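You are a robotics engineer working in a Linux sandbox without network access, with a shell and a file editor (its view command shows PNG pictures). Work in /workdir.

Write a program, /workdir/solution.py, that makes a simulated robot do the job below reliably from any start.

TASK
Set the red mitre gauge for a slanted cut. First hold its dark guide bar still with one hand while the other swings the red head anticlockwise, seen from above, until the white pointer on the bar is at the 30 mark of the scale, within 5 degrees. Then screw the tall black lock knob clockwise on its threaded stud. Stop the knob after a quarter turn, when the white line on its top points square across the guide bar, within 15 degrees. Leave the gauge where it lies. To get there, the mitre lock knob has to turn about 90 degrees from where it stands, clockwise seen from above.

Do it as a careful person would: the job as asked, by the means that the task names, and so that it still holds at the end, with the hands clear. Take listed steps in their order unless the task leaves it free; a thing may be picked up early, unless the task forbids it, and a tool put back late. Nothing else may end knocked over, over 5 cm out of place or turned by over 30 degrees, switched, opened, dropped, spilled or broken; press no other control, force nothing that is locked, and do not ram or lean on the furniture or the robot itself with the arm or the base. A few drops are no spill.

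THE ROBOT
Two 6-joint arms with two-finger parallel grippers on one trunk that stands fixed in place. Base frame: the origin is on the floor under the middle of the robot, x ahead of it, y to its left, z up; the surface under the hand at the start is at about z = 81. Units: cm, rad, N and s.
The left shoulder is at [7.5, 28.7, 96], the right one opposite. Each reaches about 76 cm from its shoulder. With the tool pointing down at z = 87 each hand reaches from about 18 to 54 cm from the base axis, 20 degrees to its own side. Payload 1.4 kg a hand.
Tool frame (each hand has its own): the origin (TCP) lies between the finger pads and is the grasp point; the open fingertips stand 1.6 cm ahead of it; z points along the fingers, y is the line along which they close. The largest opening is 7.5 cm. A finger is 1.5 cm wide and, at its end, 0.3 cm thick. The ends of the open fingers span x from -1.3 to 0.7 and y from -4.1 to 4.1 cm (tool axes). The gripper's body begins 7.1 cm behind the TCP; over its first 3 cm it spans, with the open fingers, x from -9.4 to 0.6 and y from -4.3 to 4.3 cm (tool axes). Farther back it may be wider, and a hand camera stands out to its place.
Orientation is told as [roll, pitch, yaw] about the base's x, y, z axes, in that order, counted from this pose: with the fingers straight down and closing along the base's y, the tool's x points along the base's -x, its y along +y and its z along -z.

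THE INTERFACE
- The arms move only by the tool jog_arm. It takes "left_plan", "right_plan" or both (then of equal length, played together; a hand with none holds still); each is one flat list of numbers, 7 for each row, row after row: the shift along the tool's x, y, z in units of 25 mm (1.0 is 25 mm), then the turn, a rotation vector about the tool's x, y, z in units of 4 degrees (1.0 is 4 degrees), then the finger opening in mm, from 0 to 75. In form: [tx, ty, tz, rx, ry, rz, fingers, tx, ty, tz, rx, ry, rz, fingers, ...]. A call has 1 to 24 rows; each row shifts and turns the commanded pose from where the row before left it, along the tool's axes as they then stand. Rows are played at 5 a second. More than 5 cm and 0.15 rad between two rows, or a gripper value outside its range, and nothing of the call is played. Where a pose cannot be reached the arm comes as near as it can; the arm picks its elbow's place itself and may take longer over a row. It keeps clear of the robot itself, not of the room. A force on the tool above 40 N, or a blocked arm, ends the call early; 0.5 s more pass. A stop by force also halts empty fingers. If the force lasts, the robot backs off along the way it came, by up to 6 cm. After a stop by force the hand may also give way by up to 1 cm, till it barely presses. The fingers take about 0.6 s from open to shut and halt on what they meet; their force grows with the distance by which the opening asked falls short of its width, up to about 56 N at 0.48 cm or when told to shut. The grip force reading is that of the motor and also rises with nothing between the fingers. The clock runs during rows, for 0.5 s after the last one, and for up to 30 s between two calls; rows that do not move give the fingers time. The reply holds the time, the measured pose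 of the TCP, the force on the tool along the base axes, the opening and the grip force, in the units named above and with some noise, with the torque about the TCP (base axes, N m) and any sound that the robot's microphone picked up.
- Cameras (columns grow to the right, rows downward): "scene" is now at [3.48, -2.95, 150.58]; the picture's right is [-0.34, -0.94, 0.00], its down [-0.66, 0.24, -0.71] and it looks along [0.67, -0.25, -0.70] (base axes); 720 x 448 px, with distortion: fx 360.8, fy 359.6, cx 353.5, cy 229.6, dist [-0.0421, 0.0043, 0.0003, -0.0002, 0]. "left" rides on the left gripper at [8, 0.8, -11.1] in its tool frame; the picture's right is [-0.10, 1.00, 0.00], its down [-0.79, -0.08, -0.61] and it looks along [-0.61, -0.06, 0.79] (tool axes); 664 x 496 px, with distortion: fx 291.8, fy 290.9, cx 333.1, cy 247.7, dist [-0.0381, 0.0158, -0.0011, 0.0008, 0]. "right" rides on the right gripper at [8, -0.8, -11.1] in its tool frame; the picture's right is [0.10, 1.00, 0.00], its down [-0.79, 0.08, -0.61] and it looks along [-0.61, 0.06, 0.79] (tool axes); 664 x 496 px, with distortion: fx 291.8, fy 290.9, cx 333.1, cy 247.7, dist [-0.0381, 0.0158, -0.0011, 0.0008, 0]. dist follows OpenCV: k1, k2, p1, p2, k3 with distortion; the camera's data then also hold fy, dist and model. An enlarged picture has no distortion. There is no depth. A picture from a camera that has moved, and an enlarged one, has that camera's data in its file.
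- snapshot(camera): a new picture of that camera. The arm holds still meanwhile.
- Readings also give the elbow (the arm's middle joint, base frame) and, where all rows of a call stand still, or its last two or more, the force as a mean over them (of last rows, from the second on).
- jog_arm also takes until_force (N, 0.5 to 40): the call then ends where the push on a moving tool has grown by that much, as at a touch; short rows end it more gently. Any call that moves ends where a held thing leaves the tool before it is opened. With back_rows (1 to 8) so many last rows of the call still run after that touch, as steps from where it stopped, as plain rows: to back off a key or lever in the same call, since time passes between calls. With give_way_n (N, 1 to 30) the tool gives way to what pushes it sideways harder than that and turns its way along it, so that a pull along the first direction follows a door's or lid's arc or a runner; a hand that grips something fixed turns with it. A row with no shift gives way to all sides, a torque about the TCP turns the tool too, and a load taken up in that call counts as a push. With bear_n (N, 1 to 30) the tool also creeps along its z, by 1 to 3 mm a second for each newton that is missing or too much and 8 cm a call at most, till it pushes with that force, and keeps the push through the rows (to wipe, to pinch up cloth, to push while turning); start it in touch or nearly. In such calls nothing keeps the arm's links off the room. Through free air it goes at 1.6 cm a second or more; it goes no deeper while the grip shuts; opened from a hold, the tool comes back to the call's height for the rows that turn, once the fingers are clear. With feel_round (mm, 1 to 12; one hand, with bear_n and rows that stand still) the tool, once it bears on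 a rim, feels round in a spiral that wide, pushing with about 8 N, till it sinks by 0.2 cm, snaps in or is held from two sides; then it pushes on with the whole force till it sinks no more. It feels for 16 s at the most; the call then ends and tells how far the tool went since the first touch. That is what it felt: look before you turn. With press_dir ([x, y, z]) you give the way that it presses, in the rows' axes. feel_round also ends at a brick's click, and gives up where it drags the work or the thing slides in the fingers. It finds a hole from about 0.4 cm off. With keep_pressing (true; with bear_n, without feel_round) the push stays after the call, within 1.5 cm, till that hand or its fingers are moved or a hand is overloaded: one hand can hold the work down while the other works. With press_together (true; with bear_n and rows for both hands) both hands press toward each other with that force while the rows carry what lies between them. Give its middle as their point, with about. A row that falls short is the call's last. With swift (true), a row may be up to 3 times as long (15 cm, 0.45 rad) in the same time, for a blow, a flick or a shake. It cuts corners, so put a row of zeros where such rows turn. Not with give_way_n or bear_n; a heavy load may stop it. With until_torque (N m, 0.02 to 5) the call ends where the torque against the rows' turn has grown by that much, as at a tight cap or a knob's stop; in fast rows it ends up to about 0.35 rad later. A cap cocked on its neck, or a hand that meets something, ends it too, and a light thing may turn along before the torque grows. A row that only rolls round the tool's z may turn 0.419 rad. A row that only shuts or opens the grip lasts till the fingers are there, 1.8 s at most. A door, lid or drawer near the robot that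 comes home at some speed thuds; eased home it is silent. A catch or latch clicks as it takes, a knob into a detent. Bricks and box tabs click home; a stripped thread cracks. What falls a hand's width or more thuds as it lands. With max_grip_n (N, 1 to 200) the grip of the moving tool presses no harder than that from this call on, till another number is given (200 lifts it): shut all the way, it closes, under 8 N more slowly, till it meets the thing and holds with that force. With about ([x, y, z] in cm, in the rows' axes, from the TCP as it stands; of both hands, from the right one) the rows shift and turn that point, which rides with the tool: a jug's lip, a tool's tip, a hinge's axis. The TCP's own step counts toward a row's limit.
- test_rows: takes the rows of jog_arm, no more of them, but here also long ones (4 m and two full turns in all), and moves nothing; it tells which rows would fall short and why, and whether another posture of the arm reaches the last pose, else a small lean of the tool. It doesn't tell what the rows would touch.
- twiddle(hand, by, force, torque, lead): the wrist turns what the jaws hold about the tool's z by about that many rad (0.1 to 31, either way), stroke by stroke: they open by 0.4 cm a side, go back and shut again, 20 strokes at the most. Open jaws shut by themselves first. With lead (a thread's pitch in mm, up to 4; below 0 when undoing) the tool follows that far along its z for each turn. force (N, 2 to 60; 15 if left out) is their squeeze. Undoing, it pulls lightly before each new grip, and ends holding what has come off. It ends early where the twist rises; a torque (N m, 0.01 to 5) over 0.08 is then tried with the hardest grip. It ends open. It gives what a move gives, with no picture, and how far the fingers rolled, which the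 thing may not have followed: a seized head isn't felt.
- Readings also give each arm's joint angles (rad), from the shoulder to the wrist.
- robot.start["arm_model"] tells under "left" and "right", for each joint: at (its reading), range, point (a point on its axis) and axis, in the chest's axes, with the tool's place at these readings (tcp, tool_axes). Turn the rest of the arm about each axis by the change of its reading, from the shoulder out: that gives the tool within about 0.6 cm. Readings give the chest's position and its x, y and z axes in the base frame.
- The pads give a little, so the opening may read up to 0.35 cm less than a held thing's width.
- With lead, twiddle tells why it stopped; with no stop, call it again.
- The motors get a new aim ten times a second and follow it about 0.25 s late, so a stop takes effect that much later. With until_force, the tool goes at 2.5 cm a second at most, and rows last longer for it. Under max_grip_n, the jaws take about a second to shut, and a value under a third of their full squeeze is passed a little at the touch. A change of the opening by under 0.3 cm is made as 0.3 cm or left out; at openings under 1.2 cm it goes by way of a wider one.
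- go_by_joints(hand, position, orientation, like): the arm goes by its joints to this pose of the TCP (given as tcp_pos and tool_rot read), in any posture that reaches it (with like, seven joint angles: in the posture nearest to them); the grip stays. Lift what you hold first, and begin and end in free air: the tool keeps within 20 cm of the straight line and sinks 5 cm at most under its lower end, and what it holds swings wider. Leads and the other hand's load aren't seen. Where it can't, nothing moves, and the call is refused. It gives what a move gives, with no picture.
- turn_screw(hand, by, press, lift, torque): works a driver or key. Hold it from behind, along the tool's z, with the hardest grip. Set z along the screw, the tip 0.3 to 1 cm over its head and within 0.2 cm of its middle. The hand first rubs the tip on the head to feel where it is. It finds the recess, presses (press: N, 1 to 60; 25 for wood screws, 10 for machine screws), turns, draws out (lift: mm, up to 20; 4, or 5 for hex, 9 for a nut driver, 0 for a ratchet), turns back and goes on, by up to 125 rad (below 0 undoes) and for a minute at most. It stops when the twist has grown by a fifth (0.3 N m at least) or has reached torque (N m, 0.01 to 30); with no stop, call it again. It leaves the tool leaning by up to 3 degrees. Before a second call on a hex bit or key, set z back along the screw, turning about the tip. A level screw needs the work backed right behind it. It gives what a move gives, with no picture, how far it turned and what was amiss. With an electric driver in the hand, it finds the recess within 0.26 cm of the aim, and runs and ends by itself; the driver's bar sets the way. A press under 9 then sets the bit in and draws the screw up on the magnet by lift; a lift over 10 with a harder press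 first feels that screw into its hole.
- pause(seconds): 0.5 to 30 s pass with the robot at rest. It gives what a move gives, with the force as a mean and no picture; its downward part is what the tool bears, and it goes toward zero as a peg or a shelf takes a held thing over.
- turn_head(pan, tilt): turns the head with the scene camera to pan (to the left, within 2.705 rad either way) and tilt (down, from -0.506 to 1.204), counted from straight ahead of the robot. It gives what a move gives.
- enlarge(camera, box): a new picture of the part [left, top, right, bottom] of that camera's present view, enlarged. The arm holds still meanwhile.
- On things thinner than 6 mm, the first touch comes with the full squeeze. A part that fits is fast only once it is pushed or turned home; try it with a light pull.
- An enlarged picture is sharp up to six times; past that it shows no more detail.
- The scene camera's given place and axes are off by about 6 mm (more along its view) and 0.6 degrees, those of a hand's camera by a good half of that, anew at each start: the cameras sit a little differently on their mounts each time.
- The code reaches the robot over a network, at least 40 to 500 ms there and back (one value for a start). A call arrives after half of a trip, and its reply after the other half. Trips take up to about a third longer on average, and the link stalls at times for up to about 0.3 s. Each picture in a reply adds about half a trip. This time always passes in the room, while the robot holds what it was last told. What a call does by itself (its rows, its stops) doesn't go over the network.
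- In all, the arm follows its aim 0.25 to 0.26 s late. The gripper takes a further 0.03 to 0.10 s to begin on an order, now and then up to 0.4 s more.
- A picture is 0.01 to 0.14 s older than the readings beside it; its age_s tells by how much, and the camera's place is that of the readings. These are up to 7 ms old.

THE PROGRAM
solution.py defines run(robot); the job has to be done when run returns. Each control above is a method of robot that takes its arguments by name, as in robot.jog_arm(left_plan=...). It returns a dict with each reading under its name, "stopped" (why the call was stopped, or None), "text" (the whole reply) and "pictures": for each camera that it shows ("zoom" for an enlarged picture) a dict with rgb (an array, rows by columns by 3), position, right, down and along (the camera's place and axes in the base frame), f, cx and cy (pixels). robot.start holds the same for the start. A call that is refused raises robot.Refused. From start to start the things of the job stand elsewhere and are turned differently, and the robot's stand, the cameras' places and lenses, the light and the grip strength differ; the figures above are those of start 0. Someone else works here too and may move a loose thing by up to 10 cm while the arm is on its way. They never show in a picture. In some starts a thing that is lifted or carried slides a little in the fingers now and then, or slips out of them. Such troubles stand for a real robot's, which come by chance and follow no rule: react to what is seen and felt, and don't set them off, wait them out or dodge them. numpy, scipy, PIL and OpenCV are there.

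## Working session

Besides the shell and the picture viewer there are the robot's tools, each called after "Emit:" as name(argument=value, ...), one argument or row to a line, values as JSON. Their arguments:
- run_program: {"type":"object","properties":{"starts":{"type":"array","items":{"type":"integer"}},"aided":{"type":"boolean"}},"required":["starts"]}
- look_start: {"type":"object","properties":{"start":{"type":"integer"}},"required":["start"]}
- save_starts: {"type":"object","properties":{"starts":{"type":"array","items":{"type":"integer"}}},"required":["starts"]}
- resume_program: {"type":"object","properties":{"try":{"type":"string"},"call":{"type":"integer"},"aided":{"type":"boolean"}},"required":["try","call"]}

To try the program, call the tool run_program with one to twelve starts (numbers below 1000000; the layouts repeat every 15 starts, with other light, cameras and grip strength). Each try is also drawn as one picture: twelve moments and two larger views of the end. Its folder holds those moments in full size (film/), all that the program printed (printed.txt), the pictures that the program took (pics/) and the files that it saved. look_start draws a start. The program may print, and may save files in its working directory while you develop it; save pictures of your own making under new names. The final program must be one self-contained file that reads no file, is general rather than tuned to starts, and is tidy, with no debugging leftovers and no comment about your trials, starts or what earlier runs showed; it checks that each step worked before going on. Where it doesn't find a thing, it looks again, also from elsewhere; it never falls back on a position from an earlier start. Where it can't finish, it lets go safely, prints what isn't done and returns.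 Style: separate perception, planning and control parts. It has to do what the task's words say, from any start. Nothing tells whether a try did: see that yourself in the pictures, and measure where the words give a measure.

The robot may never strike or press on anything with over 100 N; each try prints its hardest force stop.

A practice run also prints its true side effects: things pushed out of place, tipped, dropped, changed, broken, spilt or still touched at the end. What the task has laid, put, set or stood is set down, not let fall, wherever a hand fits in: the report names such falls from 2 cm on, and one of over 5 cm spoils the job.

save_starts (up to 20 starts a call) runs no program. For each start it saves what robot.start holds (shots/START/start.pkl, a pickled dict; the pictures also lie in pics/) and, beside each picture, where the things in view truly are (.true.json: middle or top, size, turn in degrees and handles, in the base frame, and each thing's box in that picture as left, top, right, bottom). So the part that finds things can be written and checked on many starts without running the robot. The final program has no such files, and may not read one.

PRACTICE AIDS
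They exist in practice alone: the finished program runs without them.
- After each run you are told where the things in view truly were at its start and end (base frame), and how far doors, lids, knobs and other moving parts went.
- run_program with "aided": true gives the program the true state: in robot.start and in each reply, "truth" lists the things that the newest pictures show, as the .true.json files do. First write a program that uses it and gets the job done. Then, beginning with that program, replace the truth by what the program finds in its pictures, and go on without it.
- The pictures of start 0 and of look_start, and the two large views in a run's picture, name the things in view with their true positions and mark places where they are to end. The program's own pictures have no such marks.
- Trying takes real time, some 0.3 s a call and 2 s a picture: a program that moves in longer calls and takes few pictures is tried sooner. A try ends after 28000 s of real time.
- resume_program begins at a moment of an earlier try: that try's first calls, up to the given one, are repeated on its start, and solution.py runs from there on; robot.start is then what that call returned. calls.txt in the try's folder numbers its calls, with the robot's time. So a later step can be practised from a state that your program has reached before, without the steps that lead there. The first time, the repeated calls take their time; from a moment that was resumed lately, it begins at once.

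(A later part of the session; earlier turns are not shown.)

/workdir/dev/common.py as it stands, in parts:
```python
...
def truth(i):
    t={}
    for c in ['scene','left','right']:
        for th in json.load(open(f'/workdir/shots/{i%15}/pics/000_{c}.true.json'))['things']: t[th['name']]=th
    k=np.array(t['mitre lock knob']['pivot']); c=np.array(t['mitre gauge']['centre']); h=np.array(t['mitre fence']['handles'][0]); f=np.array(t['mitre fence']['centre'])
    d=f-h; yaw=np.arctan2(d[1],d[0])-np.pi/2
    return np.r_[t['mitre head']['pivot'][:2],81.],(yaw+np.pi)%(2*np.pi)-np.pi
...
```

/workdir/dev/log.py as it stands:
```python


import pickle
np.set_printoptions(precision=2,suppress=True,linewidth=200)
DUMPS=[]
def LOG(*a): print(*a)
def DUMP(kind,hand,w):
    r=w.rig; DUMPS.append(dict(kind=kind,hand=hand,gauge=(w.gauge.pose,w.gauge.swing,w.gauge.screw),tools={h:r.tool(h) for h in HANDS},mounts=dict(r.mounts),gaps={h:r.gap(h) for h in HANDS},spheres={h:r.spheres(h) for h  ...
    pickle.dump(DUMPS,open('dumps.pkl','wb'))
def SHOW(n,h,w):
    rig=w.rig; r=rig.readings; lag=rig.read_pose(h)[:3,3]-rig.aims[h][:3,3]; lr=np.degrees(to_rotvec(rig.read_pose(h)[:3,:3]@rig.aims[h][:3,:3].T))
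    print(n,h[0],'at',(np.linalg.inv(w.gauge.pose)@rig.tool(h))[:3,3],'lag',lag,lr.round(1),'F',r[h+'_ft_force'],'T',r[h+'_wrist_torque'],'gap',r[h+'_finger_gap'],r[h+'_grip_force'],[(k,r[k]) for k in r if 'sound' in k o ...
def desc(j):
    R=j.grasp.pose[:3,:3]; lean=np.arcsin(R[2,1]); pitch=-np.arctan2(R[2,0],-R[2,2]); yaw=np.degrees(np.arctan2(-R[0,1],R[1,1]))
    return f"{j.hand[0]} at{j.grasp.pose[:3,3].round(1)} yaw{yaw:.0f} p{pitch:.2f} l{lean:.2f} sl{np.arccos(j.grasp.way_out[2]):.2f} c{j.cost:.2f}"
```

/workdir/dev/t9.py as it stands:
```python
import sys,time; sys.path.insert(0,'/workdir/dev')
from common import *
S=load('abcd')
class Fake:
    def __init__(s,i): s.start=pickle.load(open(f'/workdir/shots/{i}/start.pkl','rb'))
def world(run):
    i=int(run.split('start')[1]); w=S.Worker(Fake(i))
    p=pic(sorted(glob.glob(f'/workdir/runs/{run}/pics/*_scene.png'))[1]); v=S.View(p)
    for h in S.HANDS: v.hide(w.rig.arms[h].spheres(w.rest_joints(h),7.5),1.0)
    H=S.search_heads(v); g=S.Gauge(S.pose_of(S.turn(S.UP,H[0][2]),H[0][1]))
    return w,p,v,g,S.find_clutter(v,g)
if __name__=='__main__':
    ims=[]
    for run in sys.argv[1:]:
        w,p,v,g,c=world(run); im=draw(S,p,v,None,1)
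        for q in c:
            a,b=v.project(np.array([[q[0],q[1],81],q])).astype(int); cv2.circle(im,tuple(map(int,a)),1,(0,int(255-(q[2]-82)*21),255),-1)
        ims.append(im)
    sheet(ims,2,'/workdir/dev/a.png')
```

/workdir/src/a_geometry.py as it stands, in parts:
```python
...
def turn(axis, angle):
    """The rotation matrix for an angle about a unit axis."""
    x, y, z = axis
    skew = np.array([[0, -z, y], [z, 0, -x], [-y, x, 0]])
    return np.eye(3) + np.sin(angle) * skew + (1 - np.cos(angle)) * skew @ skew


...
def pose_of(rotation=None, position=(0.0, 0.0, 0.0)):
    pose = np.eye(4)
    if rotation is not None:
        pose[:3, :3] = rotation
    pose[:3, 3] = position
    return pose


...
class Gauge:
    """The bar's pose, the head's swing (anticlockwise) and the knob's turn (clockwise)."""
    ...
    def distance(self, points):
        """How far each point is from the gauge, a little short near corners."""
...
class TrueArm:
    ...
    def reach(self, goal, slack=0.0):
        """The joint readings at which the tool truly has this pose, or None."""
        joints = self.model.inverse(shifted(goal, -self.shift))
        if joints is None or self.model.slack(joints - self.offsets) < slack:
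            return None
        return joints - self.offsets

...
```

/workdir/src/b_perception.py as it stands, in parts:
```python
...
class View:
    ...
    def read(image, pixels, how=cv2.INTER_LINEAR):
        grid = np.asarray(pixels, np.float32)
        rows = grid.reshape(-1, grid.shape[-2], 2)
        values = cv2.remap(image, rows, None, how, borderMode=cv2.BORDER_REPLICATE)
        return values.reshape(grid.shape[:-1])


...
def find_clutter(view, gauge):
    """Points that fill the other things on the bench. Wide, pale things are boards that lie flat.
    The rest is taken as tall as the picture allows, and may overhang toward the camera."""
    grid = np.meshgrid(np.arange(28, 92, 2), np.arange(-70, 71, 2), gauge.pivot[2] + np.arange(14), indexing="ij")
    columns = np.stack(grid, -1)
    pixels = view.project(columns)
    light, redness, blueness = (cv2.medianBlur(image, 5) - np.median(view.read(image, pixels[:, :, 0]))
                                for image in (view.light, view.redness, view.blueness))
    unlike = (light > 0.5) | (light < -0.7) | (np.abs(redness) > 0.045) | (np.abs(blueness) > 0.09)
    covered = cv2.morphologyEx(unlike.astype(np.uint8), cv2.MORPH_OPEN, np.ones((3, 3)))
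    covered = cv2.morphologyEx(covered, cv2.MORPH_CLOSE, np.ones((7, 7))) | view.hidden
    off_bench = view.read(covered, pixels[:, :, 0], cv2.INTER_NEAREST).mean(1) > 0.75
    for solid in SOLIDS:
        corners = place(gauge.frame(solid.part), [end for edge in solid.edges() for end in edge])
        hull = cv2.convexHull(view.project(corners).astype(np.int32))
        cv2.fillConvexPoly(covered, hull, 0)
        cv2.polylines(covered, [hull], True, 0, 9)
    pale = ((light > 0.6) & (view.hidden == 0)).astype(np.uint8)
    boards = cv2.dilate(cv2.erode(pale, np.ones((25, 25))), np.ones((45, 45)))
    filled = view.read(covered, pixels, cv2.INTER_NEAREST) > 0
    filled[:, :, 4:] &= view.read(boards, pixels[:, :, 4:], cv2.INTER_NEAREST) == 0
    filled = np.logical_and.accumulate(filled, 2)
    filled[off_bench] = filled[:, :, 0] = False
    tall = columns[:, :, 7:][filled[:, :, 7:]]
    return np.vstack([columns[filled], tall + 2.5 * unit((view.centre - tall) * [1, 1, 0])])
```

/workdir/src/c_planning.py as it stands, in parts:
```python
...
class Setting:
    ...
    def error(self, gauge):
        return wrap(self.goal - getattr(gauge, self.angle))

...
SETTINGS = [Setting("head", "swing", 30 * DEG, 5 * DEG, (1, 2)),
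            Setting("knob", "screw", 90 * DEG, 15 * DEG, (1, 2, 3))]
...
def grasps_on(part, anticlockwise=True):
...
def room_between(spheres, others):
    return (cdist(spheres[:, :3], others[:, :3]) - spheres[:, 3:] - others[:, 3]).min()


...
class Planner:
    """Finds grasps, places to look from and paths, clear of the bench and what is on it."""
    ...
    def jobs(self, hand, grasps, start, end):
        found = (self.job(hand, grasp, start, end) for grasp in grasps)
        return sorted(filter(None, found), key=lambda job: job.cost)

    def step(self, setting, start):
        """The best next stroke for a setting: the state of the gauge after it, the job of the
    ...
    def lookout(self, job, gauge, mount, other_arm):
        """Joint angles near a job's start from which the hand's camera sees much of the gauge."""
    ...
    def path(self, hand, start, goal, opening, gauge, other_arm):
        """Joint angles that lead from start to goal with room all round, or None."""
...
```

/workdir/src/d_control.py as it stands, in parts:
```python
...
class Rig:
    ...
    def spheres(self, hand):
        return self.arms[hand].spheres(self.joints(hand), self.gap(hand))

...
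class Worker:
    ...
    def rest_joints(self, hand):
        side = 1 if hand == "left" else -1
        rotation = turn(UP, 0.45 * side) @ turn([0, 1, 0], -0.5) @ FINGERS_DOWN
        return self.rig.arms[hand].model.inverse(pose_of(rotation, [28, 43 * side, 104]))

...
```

View /workdir/dev/a.png

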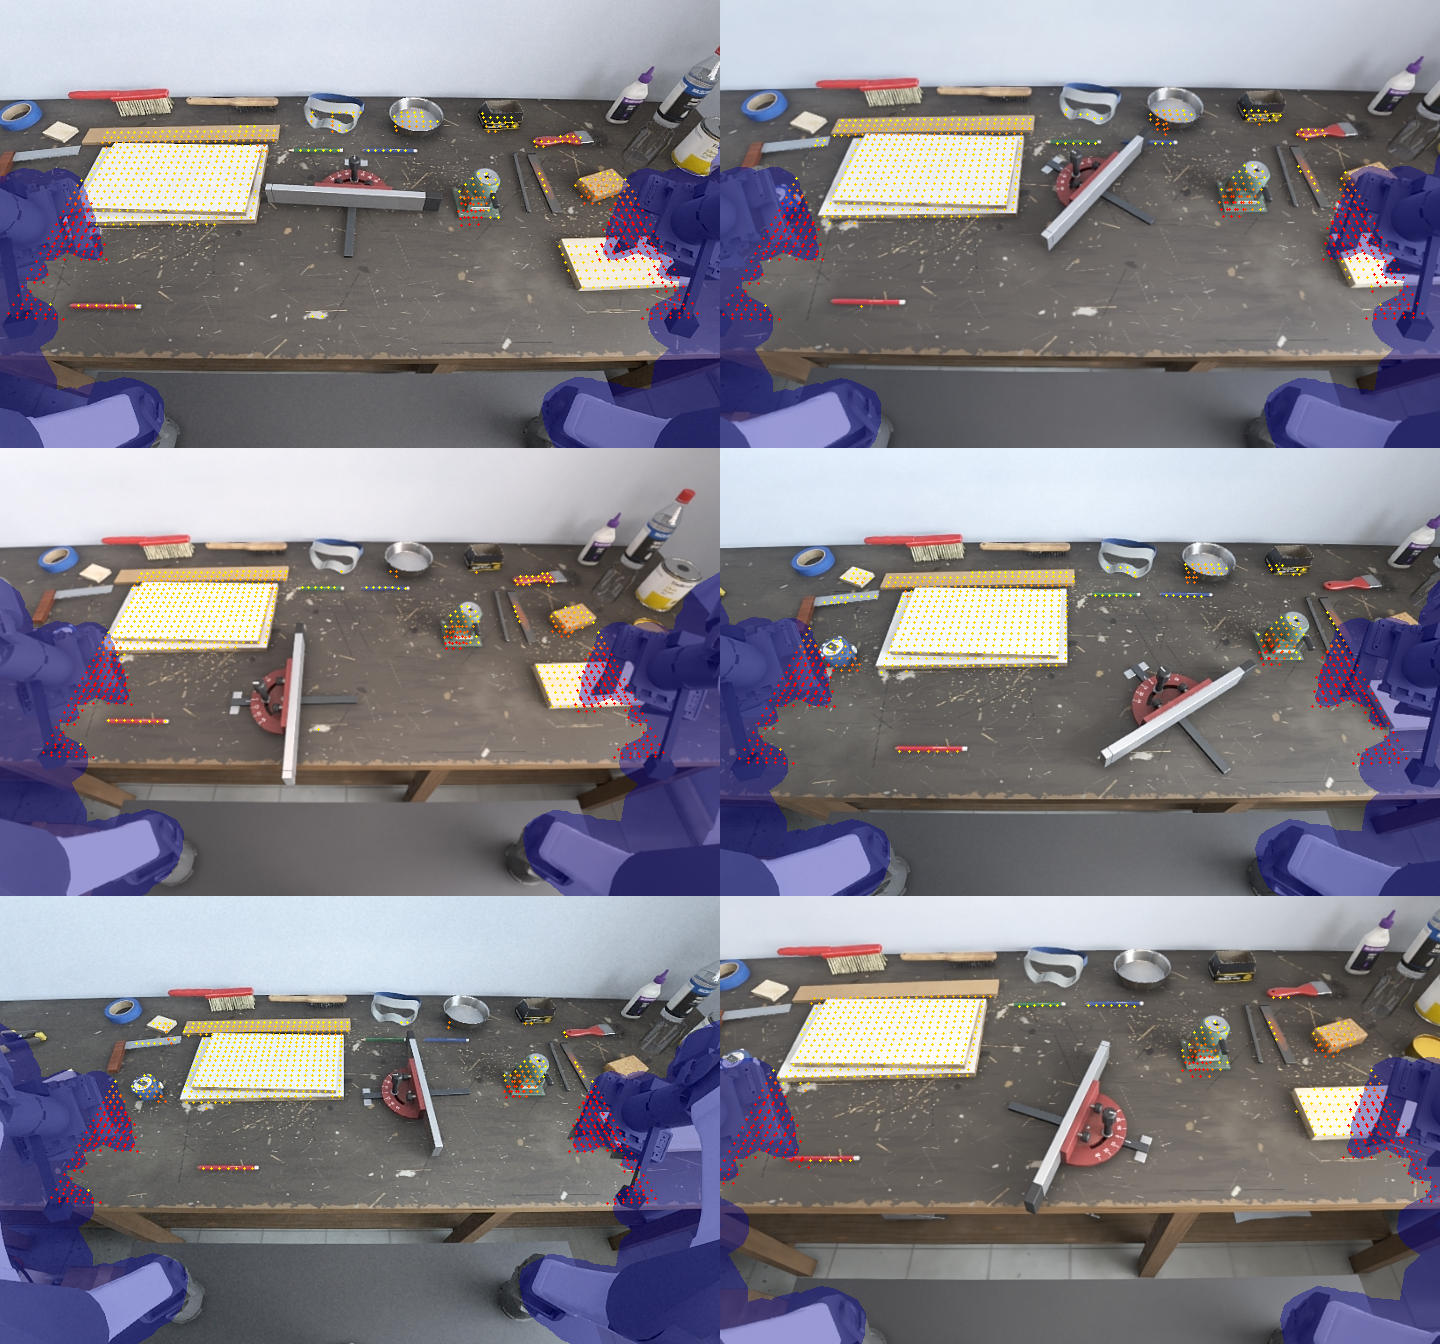

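```bash
cd /workdir && cat > dev/t11.py <<'E'
import sys,time; sys.path.insert(0,'/workdir/dev')
from t9 import *
from dataclasses import replace
exec(open('/workdir/dev/log.py').read().split('def desc')[1].join(['def desc','']))
OFF={0:(0,0),1:(0,0),2:(0,0),3:(0,-5),4:(0,-20),5:(0,-10),6:(5,0),7:(0,0),8:(0,-10),9:(5,-5),10:(0,0),11:(10,0),12:(0,-10),13:(0,-10),14:(5,-20)}
RUN={(0,0):'010_start0',(0,-5):'011_start3',(0,-20):'010_start4',(0,-10):'011_start5',(5,0):'011_start6',(10,0):'011_start11',(5,-20):'010_start14',(5,-5):'011_start6'}
cache={}
def sim(off,g,verbose=False):
    if off not in cache: cache[off]=world(RUN[off])
    w,p,v,_,c=cache[off]; arms=w.rig.arms
    P=S.Planner(arms,c,[]); out=[]
    rest={h:w.rest_joints(h) for h in S.HANDS}
    for st in S.SETTINGS[:2]:
        n=0
        while abs(st.error(g))>0.55*st.tolerance:
            goal,hold,work=P.step(st,g); n+=1
            if goal is None: out.append(f'{st.part}:NONE@{np.degrees(getattr(g,st.angle)):.0f}'); return out
            if verbose: print('   ',st.part,np.degrees([goal.swing,goal.screw]),desc(hold),'|',desc(work),'room',round(S.room_between(hold.spheres,work.spheres),1))
            for job,oth,g2 in ((hold,arms[work.hand].spheres(rest[work.hand],7.5),goal),(work,hold.spheres,goal)):
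                h=job.hand; lk=P.lookout(job,g,w.rig.mounts[h],oth); hv=arms[h].reach(job.grasp.off(g,S.HOVER)); hv2=arms[h].reach(job.grasp.off(g2,S.HOVER))
                for nm,a,b,gg,op in (('look',rest[h],lk,g,7.5),('hover',lk,hv,g,job.grasp.opening),('back',hv2,rest[h],g2,job.grasp.opening)):
                    if P.path(h,a,b,op,gg,oth) is None: out.append(f'NOPATH {st.part} {h} {nm}')
            g=goal; cost=hold.cost+work.cost
        out.append(f'{st.part}:{n}({cost:.1f})')
    return out
if __name__=='__main__':
    if sys.argv[1]=='real':
        for i in map(int,sys.argv[2:]):
            p,y=truth(i); t=time.time(); print(i,p[:2],np.degrees(y).round(),sim(OFF[i],S.Gauge(S.pose_of(S.turn(S.UP,y),p)),True),f'{time.time()-t:.0f}s',flush=True)
    else:
        rng=np.random.default_rng(int(sys.argv[2])); k=0
        while k<int(sys.argv[3]):
            off=list(RUN)[rng.integers(7)]; p=np.r_[rng.uniform(35,59)+off[0],rng.uniform(-8,14)+off[1],81]; y=rng.uniform(65,290)*S.DEG
            if p[0]>59.5: continue
            g=S.Gauge(S.pose_of(S.turn(S.UP,y),p))
            if off not in cache: cache[off]=world(RUN[off])
            c=cache[off][4]; c=c[(c[:,0]<74)&(c[:,2]>82.5)]
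            if g.distance(c).min()<1: continue
            k+=1; t=time.time(); print(off,p[:2].round(1),np.degrees(y).round(),sim(off,g),f'{time.time()-t:.0f}s',flush=True)
E
(OMP_NUM_THREADS=1 python3 dev/t11.py real 5 0 1 2 3 4 6 > dev/o1.txt 2>&1 & OMP_NUM_THREADS=1 python3 dev/t11.py real 7 8 9 10 11 12 13 14 > dev/o2.txt 2>&1; wait); cat dev/o1.txt dev/o2.txt
```

```text
    head [30.  0.] r at[14.8 -0.   1.6] yaw180 p0.60 l0.00 sl0.00 c0.36 | l at[-1.8 -8.3  4.8] yaw60 p0.75 l-0.20 sl0.77 c1.05 room 5.6
    knob [30. 45.] r at[14.6 -0.   1.6] yaw180 p0.45 l0.00 sl0.00 c0.20 | l at[ 0.3 -0.6  8.3] yaw112 p0.90 l0.10 sl0.90 c2.00 room 5.8
    knob [30. 90.] r at[14.6 -0.   1.6] yaw180 p0.45 l0.00 sl0.00 c0.20 | l at[ 0.6 -0.2  8.3] yaw158 p0.90 l0.10 sl0.90 c2.00 room 5.8
5 [59.  -5.4] -127.0 ['head:1(1.4)', 'knob:2(2.2)'] 8s
    head [15.  0.] r at[14.8  0.1  1.7] yaw180 p0.60 l0.10 sl0.10 c0.66 | l at[-2.  -7.5  4.8] yaw140 p0.75 l-0.20 sl0.77 c2.51 room 4.5
    head [30.  0.] r at[14.8  0.1  1.7] yaw180 p0.60 l0.10 sl0.10 c0.66 | l at[-1.7 -7.6  4.8] yaw140 p0.60 l-0.40 sl0.71 c1.73 room 3.8
    knob [30. 30.] l at[14.6 -0.1  1.9] yaw180 p0.45 l-0.20 sl0.20 c1.22 | r at[0.3 0.7 8. ] yaw-112 p1.20 l0.10 sl0.10 c2.10 room 4.2
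    knob [30. 50.] r at[14.8  0.1  1.7] yaw180 p0.60 l0.10 sl0.10 c0.66 | l at[ 0.7 -0.3  8. ] yaw158 p1.20 l0.10 sl0.10 c3.07 room 3.8
    knob [30. 70.] l at[14.6 -0.1  1.9] yaw180 p0.45 l-0.20 sl0.20 c1.22 | r at[-0.3  0.6  8. ] yaw-67 p1.05 l0.00 sl0.00 c1.29 room 4.2
    knob [30. 80.] l at[14.8 -0.1  1.7] yaw180 p0.60 l-0.10 sl0.10 c1.09 | r at[-0.2  0.6  8.1] yaw-67 p0.90 l0.00 sl0.90 c1.00 room 2.6
    knob [30. 90.] r at[14.8  0.1  1.7] yaw180 p0.60 l0.10 sl0.10 c0.66 | l at[0.6 0.3 8.2] yaw-158 p1.05 l0.10 sl1.05 c2.20 room 4.4
0 [57.6 -0.2] 176.0 ['head:2(2.4)', 'knob:5(2.9)'] 28s
    head [15.  0.] l at[11.  -0.1  1.7] yaw180 p0.60 l-0.10 sl0.10 c2.09 | r at[-1.4 -7.4  4.8] yaw-80 p0.60 l0.20 sl0.63 c1.52 room 3.5
    head [30.  0.] l at[11.  -0.1  1.7] yaw180 p0.75 l-0.20 sl0.20 c2.89 | r at[-1.6 -7.9  4.8] yaw-100 p0.60 l0.20 sl0.63 c1.73 room 2.6
    knob [30. 90.] l at[11.  -0.1  1.7] yaw180 p0.60 l-0.10 sl0.10 c2.09 | r at[-0.3  0.2  8.5] yaw-22 p0.45 l-0.10 sl0.10 c1.18 room 5.2
1 [41.8  2. ] 134.0 ['head:2(4.6)', 'knob:1(3.3)'] 19s
    head [30.  0.] l at[14.8 -0.   1.6] yaw180 p0.60 l0.00 sl0.00 c0.36 | r at[-1.6 -7.9  4.8] yaw-100 p0.60 l0.20 sl0.63 c1.72 room 4.8
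    knob [30. 90.] l at[14.6 -0.   1.6] yaw180 p0.45 l0.00 sl0.00 c0.20 | r at[-0.3  0.2  8.5] yaw-22 p0.45 l-0.10 sl0.46 c0.56 room 6.8
2 [41.4  4. ] 125.0 ['head:1(2.1)', 'knob:1(0.8)'] 9s
    head [30.  0.] r at[12.4  0.   1.6] yaw-0 p0.15 l0.00 sl0.00 c0.06 | l at[-2.1 -7.6  4.7] yaw-20 p0.75 l0.40 sl0.00 c0.92 room 4.8
    knob [30. 90.] r at[14.5 -0.   1.7] yaw180 p0.30 l0.00 sl0.00 c0.20 | l at[-0.1 -0.3  8.3] yaw68 p0.45 l0.00 sl0.00 c0.23 room 6.7
3 [ 36.8 -11.1] -76.0 ['head:1(1.0)', 'knob:1(0.4)'] 11s
    head [30.  0.] r at[14.6  0.1  1.8] yaw180 p0.45 l0.10 sl0.10 c0.45 | l at[-1.4 -8.   4.8] yaw160 p-0.00 l-0.40 sl0.00 c0.58 room 5.1
    knob [30. 45.] r at[14.5 -0.   1.7] yaw180 p0.30 l0.00 sl0.00 c0.17 | l at[ 0.2 -0.6  8.1] yaw112 p0.90 l0.00 sl0.00 c0.84 room 5.4
    knob [30. 90.] r at[14.5 -0.   1.7] yaw180 p0.30 l0.00 sl0.00 c0.17 | l at[ 0.6 -0.2  8.1] yaw158 p0.90 l0.00 sl0.00 c0.84 room 5.4
4 [ 38.6 -20.8] -148.0 ['head:1(1.0)', 'knob:2(1.0)'] 8s
    head [30.  0.] r at[14.8 -0.   1.6] yaw180 p0.60 l0.00 sl0.00 c0.36 | l at[-1.9 -8.4  4.9] yaw60 p0.30 l-0.20 sl0.00 c1.38 room 4.7
    knob [30. 90.] r at[14.5 -0.   1.7] yaw180 p0.30 l0.00 sl0.00 c0.17 | l at[ 0.1 -0.2  8.4] yaw112 p0.30 l0.00 sl0.00 c0.10 room 5.6
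6 [40.4 14.6] -88.0 ['head:1(1.7)', 'knob:1(0.3)'] 13s
    head [15.  0.] l at[14.6 -0.   1.6] yaw180 p0.45 l0.00 sl0.00 c0.44 | r at[-1.5 -7.4  4.7] yaw-80 p0.75 l0.00 sl0.75 c2.93 room 4.8
    head [30.  0.] r at[10.4  0.2  1.9] yaw-0 p0.15 l-0.20 sl0.20 c1.39 | l at[-1.7 -7.6  4.8] yaw140 p0.60 l-0.40 sl0.71 c2.29 room 4.1
    knob [30. 45.] l at[13.  -0.   1.6] yaw180 p0.60 l0.00 sl0.00 c0.36 | r at[-0.1  0.4  8.5] yaw-67 p0.60 l-0.10 sl0.61 c0.76 room 6.3
    knob [30. 90.] l at[13.  -0.   1.6] yaw180 p0.60 l0.00 sl0.00 c0.36 | r at[-0.4  0.2  8.5] yaw-22 p0.60 l-0.10 sl0.61 c0.76 room 6.3
7 [47.8  0.8] 148.0 ['head:2(3.7)', 'knob:2(1.1)'] 24s
    head [30.  0.] l at[14.8 -0.   1.6] yaw180 p0.60 l0.00 sl0.00 c0.36 | r at[-1.6 -7.4  4.9] yaw-100 p0.30 l0.40 sl0.00 c0.78 room 6.2
    knob [30. 90.] l at[14.6 -0.   1.6] yaw180 p0.45 l0.00 sl0.00 c0.20 | r at[-0.2  0.1  8.4] yaw-22 p0.30 l0.00 sl0.00 c0.13 room 6.8
8 [ 41.1 -10.7] 100.0 ['head:1(1.1)', 'knob:1(0.3)'] 9s
9 [42.2 -2.7] 149.0 ['head:NONE@0'] 3s
    head [30.  0.] r at[14.5 -0.   1.7] yaw180 p0.30 l0.00 sl0.00 c0.09 | l at[-1.8 -8.   4.9] yaw160 p-0.30 l-0.40 sl0.00 c0.58 room 5.2
    knob [30. 45.] r at[14.5 -0.   1.7] yaw180 p0.30 l0.00 sl0.00 c0.17 | l at[ 0.2 -0.4  8.3] yaw112 p0.60 l0.00 sl0.60 c0.56 room 6.2
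    knob [30. 90.] r at[14.5 -0.   1.7] yaw180 p0.30 l0.00 sl0.00 c0.17 | l at[ 0.4 -0.2  8.3] yaw158 p0.60 l0.00 sl0.60 c0.56 room 6.2
10 [53.4 -2.2] -119.0 ['head:1(0.7)', 'knob:2(0.7)'] 9s
    head [30.  0.] l at[12.6  0.1  1.8] yaw-0 p-0.15 l-0.10 sl0.10 c0.32 | r at[-1.9 -7.3  4.8] yaw-60 p0.60 l0.40 sl0.71 c0.95 room 5.7
    knob [30. 90.] l at[14.5  0.1  1.8] yaw180 p0.30 l0.10 sl0.10 c0.45 | r at[-0.3 -0.1  8.3] yaw23 p0.45 l0.00 sl0.45 c0.37 room 6.7
11 [46.6 -1.1] 69.0 ['head:1(1.3)', 'knob:1(0.8)'] 6s
    head [30.  0.] r at[14.8 -0.   1.6] yaw180 p0.60 l0.00 sl0.00 c0.36 | l at[-1.5 -8.1  4.9] yaw140 p0.15 l-0.40 sl0.00 c0.43 room 5.8
    knob [30. 45.] r at[14.5 -0.   1.7] yaw180 p0.30 l0.00 sl0.00 c0.17 | l at[ 0.2 -0.5  8.2] yaw112 p0.75 l0.00 sl0.75 c0.77 room 5.6
    knob [30. 90.] r at[14.5 -0.   1.7] yaw180 p0.30 l0.00 sl0.00 c0.17 | l at[ 0.5 -0.2  8.2] yaw158 p0.75 l0.00 sl0.75 c0.77 room 5.6
12 [ 48.7 -11.2] -135.0 ['head:1(0.8)', 'knob:2(0.9)'] 7s
    head [30.  0.] l at[14.8 -0.   1.6] yaw180 p0.60 l0.00 sl0.00 c0.36 | r at[-1.4 -7.5  4.9] yaw-100 p0.30 l0.20 sl0.00 c0.41 room 4.6
    knob [30. 90.] l at[14.6 -0.   1.6] yaw180 p0.45 l0.00 sl0.00 c0.20 | r at[-0.2  0.2  8.5] yaw-22 p0.30 l-0.10 sl0.10 c0.38 room 5.1
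13 [ 37. -13.] 130.0 ['head:1(0.8)', 'knob:1(0.6)'] 9s
    head [30.  0.] r at[12.3 -0.2  1.9] yaw-0 p0.30 l0.20 sl0.20 c1.11 | l at[-2.1 -7.8  4.6] yaw-0 p0.90 l0.40 sl0.96 c1.40 room 3.6
    knob [30. 45.] r at[10.6 -0.2  1.9] yaw-0 p-0.15 l0.20 sl0.20 c1.46 | l at[-0.3 -0.7  8. ] yaw68 p1.20 l-0.10 sl0.10 c2.06 room 3.6
    knob [30. 90.] r at[10.6 -0.2  1.9] yaw-0 p-0.15 l0.20 sl0.20 c1.46 | l at[ 0.3 -0.7  8. ] yaw112 p1.20 l-0.10 sl0.10 c2.06 room 3.6
14 [ 57.6 -17.2] -86.0 ['head:1(2.5)', 'knob:2(3.5)'] 7s
```

```bash
cd /workdir && python3 - <<'E'
p='src/b_perception.py'; s=open(p).read()
old='''    covered = cv2.morphologyEx(unlike.astype(np.uint8), cv2.MORPH_OPEN, np.ones((3, 3)))
    covered = cv2.morphologyEx(covered, cv2.MORPH_CLOSE, np.ones((7, 7))) | view.hidden
    off_bench = view.read(covered, pixels[:, :, 0], cv2.INTER_NEAREST).mean(1) > 0.75
'''
new='''    covered = cv2.morphologyEx(unlike.astype(np.uint8), cv2.MORPH_OPEN, np.ones((3, 3)))
    covered = cv2.morphologyEx(covered, cv2.MORPH_CLOSE, np.ones((7, 7))) | view.hidden
    off_bench = view.read(covered, pixels[:, :, 0], cv2.INTER_NEAREST).mean(1) > 0.75
    bulky = cv2.morphologyEx(covered, cv2.MORPH_OPEN, np.ones((13, 13)))
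    covered &= cv2.dilate(bulky, np.ones((21, 21)))
'''
assert old in s
s=s.replace(old,new); open(p,'w').write(s)
E
python3 dev/t9.py 010_start0 011_start5 011_start6 010_start4 010_start14 011_start11
(OMP_NUM_THREADS=1 python3 dev/t11.py real 1 > dev/o1.txt 2>&1 & OMP_NUM_THREADS=1 python3 dev/t11.py real 9 > dev/o2.txt 2>&1; wait); cat dev/o1.txt dev/o2.txt
```

```text
    head [30.  0.] l at[14.8 -0.   1.6] yaw180 p0.60 l0.00 sl0.00 c0.36 | r at[-1.6 -7.9  4.8] yaw-100 p0.60 l0.20 sl0.63 c1.73 room 4.8
    knob [30. 90.] l at[14.6 -0.   1.6] yaw180 p0.45 l0.00 sl0.00 c0.20 | r at[-0.4  0.2  8.5] yaw-22 p0.60 l-0.10 sl0.10 c1.05 room 6.1
1 [41.8  2. ] 134.0 ['head:1(2.1)', 'knob:1(1.3)'] 13s
    head [30.  0.] l at[14.8 -0.   1.5] yaw180 p0.75 l0.00 sl0.00 c0.79 | r at[-1.6 -7.9  4.9] yaw-120 p0.45 l0.20 sl0.49 c1.13 room 5.1
    knob [30. 90.] l at[14.8  0.1  1.6] yaw180 p0.75 l0.10 sl0.10 c0.98 | r at[-0.1  0.3  8.3] yaw-67 p0.45 l0.00 sl0.00 c0.32 room 3.5
9 [42.2 -2.7] 149.0 ['head:1(1.9)', 'knob:1(1.3)'] 15s
```

View /workdir/dev/a.png

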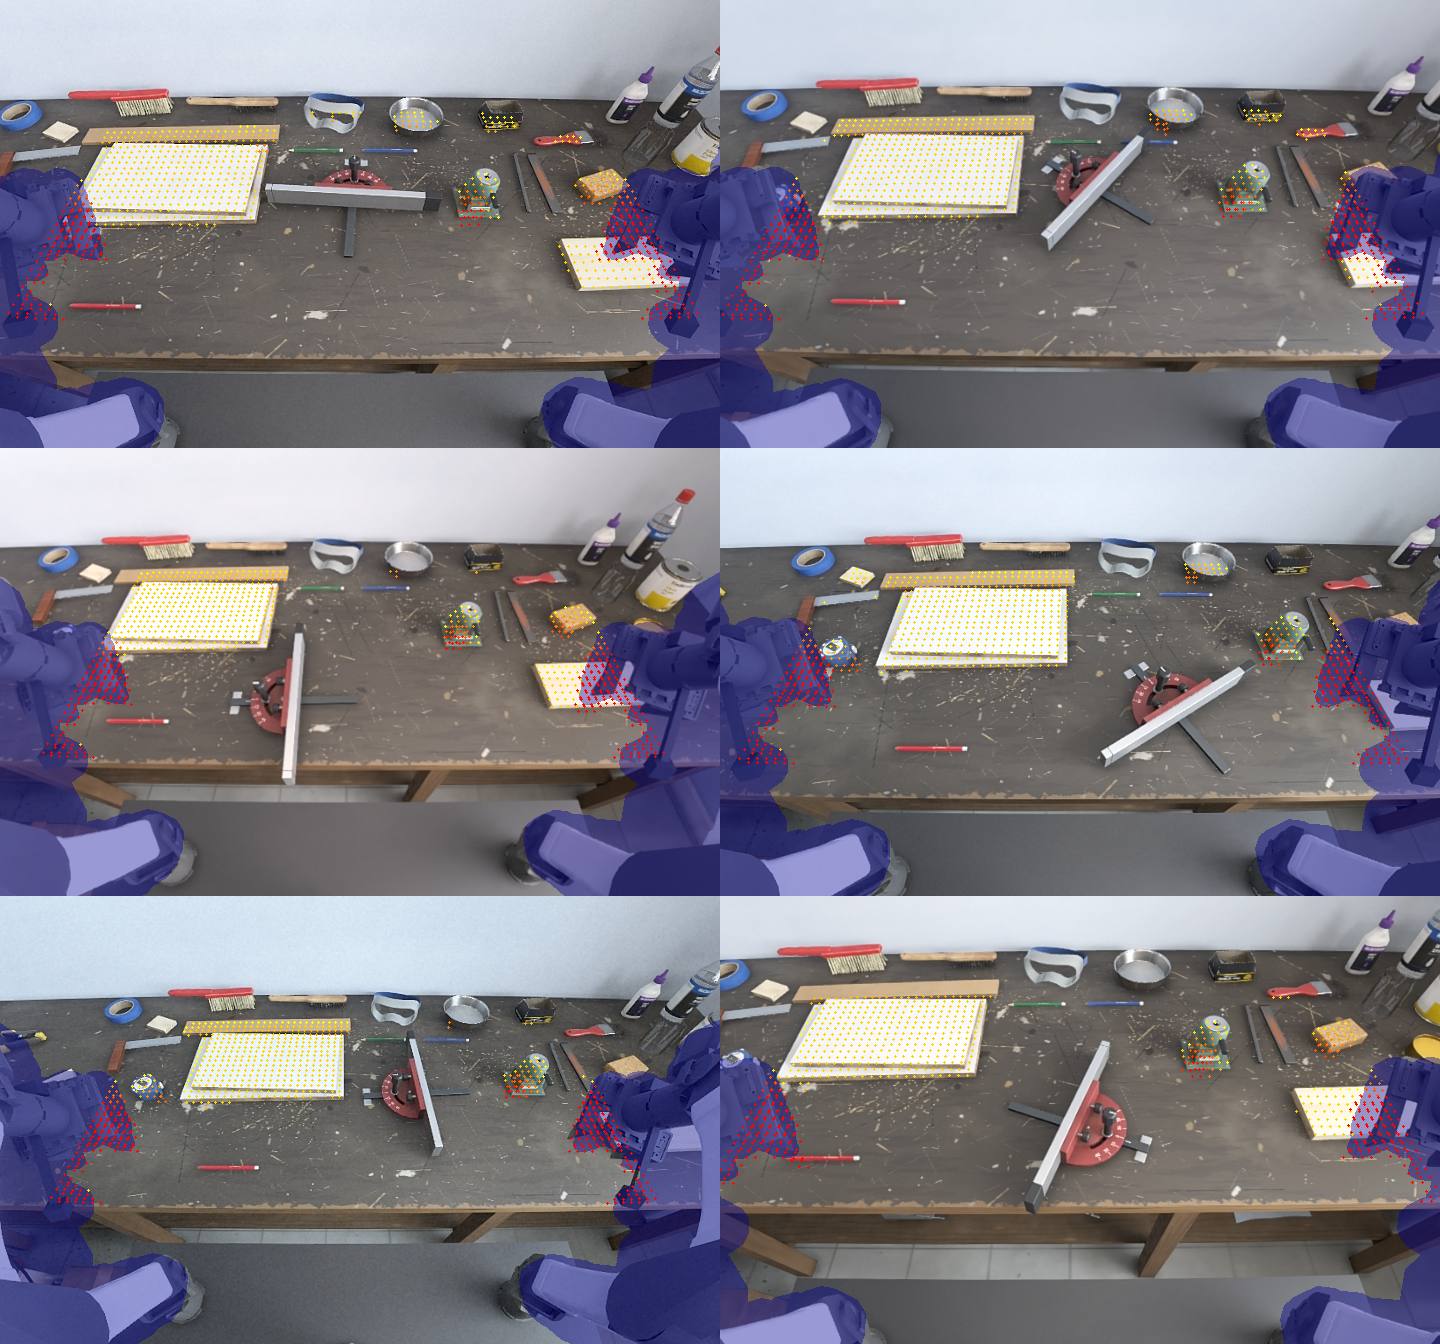

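```bash
cd /workdir && (OMP_NUM_THREADS=1 python3 dev/t11.py rand 1 35 > dev/o1.txt 2>&1 & OMP_NUM_THREADS=1 python3 dev/t11.py rand 2 35 > dev/o2.txt 2>&1; wait); cat dev/o1.txt dev/o2.txt | sort -t']' -k2 -n | grep -v "head:1([012]\..)', 'knob:[12]([012]\..)'\]"; cat dev/o1.txt dev/o2.txt | wc -l
```

```text
(0, -10) [51.5 -5.8] 74.0 ['head:1(3.8)', 'knob:1(1.9)'] 5s
(10, 0) [52.2  9.9] 86.0 ['head:NONE@0'] 2s
(10, 0) [57.5 -3.2] 88.0 ['head:NONE@0'] 1s
(5, -20) [ 58.3 -12.6] 94.0 ['head:NONE@15'] 3s
(5, 0) [52.3  8.6] 98.0 ['head:NONE@0'] 1s
(0, -5) [49.4  3. ] 107.0 ['head:2(2.9)', 'knob:1(0.9)'] 9s
(5, -20) [ 58.5 -26.6] 107.0 ['head:2(5.5)', 'knob:2(2.9)'] 10s
(0, -10) [51.4 -0.7] 108.0 ['head:2(3.6)', 'knob:1(1.7)'] 7s
(0, -5) [55.1 -6.8] 113.0 ['head:2(4.3)', 'knob:2(0.7)'] 9s
(10, 0) [54.5 -7.9] 124.0 ['head:2(4.2)', 'knob:2(0.7)'] 11s
(0, -5) [52.4 -1.1] 127.0 ['head:2(4.3)', 'knob:2(0.7)'] 13s
(5, -20) [51.6 -8.3] 160.0 ['head:1(2.5)', 'knob:3(0.9)'] 14s
(5, -20) [ 59.  -11.3] 199.0 ['head:1(3.2)', 'knob:NONE@0'] 5s
(0, -10) [57.2 -7.6] 221.0 ['head:1(1.2)', 'knob:4(1.4)'] 10s
(0, -5) [49.7 -6.7] 270.0 ['head:1(2.9)', 'knob:4(4.4)'] 21s
(0, -10) [ 57.8 -14.8] 278.0 ['head:NONE@0'] 1s
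(5, -20) [ 52.6 -24.7] 282.0 ['head:NONE@15'] 2s
(0, 0) [55.   0.5] 284.0 ['head:1(3.6)', 'knob:2(4.1)'] 12s
(0, -10) [ 54.1 -16.8] 285.0 ['head:NONE@0'] 1s
(0, -5) [48.  -8.7] 289.0 ['head:1(3.9)', 'knob:NONE@0'] 8s
70
```

```bash
cd /workdir && cat > dev/t12.py <<'E'
from t11 import *
CASES=[((10,0),(52.2,9.9),86),((10,0),(57.5,-3.2),88),((5,-20),(58.3,-12.6),94),((5,0),(52.3,8.6),98),((5,-20),(59,-11.3),199),((0,-10),(57.8,-14.8),278),((5,-20),(52.6,-24.7),282),((0,-10),(54.1,-16.8),285),((0,-5),(48,-8.7),289)]
if __name__=='__main__':
  for off,p,y in CASES:
    if off not in cache: cache[off]=world(RUN[off])
    w,_,v,_,c=cache[off]; g=S.Gauge(S.pose_of(S.turn(S.UP,y*S.DEG),np.r_[p,81.])); print(off,p,y)
    for nm,cl in (('clutter',c),('none',np.zeros((0,3)))):
        P=S.Planner(w.rig.arms,cl,[]); R=lambda **k: replace(g,**{a:b*S.DEG for a,b in k.items()})
        print('  ',nm,'hold',[len(P.jobs(h,S.grasps_on('bar'),g,g)) for h in S.HANDS],
          'head',[[len(P.jobs(h,S.grasps_on('head'),R(swing=a),R(swing=a+15))) for h in S.HANDS] for a in (0,15)],
          'knob',[len(P.jobs(h,S.grasps_on('knob'),R(swing=30),R(swing=30,screw=30))) for h in S.HANDS],flush=True)
E
cd dev && OMP_NUM_THREADS=1 python3 t12.py
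```

```text
(10, 0) (52.2, 9.9) 86
   clutter hold [146, 0] head [[21, 0], [28, 0]] knob [57, 36]
   none hold [152, 0] head [[21, 0], [28, 0]] knob [57, 36]
(10, 0) (57.5, -3.2) 88
   clutter hold [49, 0] head [[0, 0], [0, 0]] knob [15, 43]
   none hold [65, 0] head [[0, 0], [0, 0]] knob [15, 43]
(5, -20) (58.3, -12.6) 94
   clutter hold [2, 1] head [[0, 3], [0, 2]] knob [2, 60]
   none hold [35, 3] head [[0, 3], [0, 2]] knob [2, 60]
(5, 0) (52.3, 8.6) 98
   clutter hold [178, 0] head [[17, 0], [23, 0]] knob [60, 35]
   none hold [178, 0] head [[17, 0], [23, 0]] knob [60, 35]
(5, -20) (59, -11.3) 199
   clutter hold [12, 168] head [[5, 13], [25, 29]] knob [0, 21]
   none hold [12, 168] head [[6, 13], [29, 29]] knob [0, 21]
(0, -10) (57.8, -14.8) 278
   clutter hold [0, 0] head [[55, 231], [36, 242]] knob [16, 44]
   none hold [0, 59] head [[55, 247], [36, 274]] knob [17, 47]
(5, -20) (52.6, -24.7) 282
   clutter hold [0, 1] head [[5, 302], [0, 332]] knob [10, 95]
   none hold [0, 53] head [[5, 302], [0, 332]] knob [10, 95]
(0, -10) (54.1, -16.8) 285
   clutter hold [0, 0] head [[60, 267], [35, 283]] knob [29, 76]
   none hold [0, 56] head [[60, 284], [35, 308]] knob [29, 81]
(0, -5) (48, -8.7) 289
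   clutter hold [0, 1] head [[212, 283], [181, 308]] knob [64, 86]
   none hold [0, 104] head [[212, 283], [181, 313]] knob [64, 86]
```

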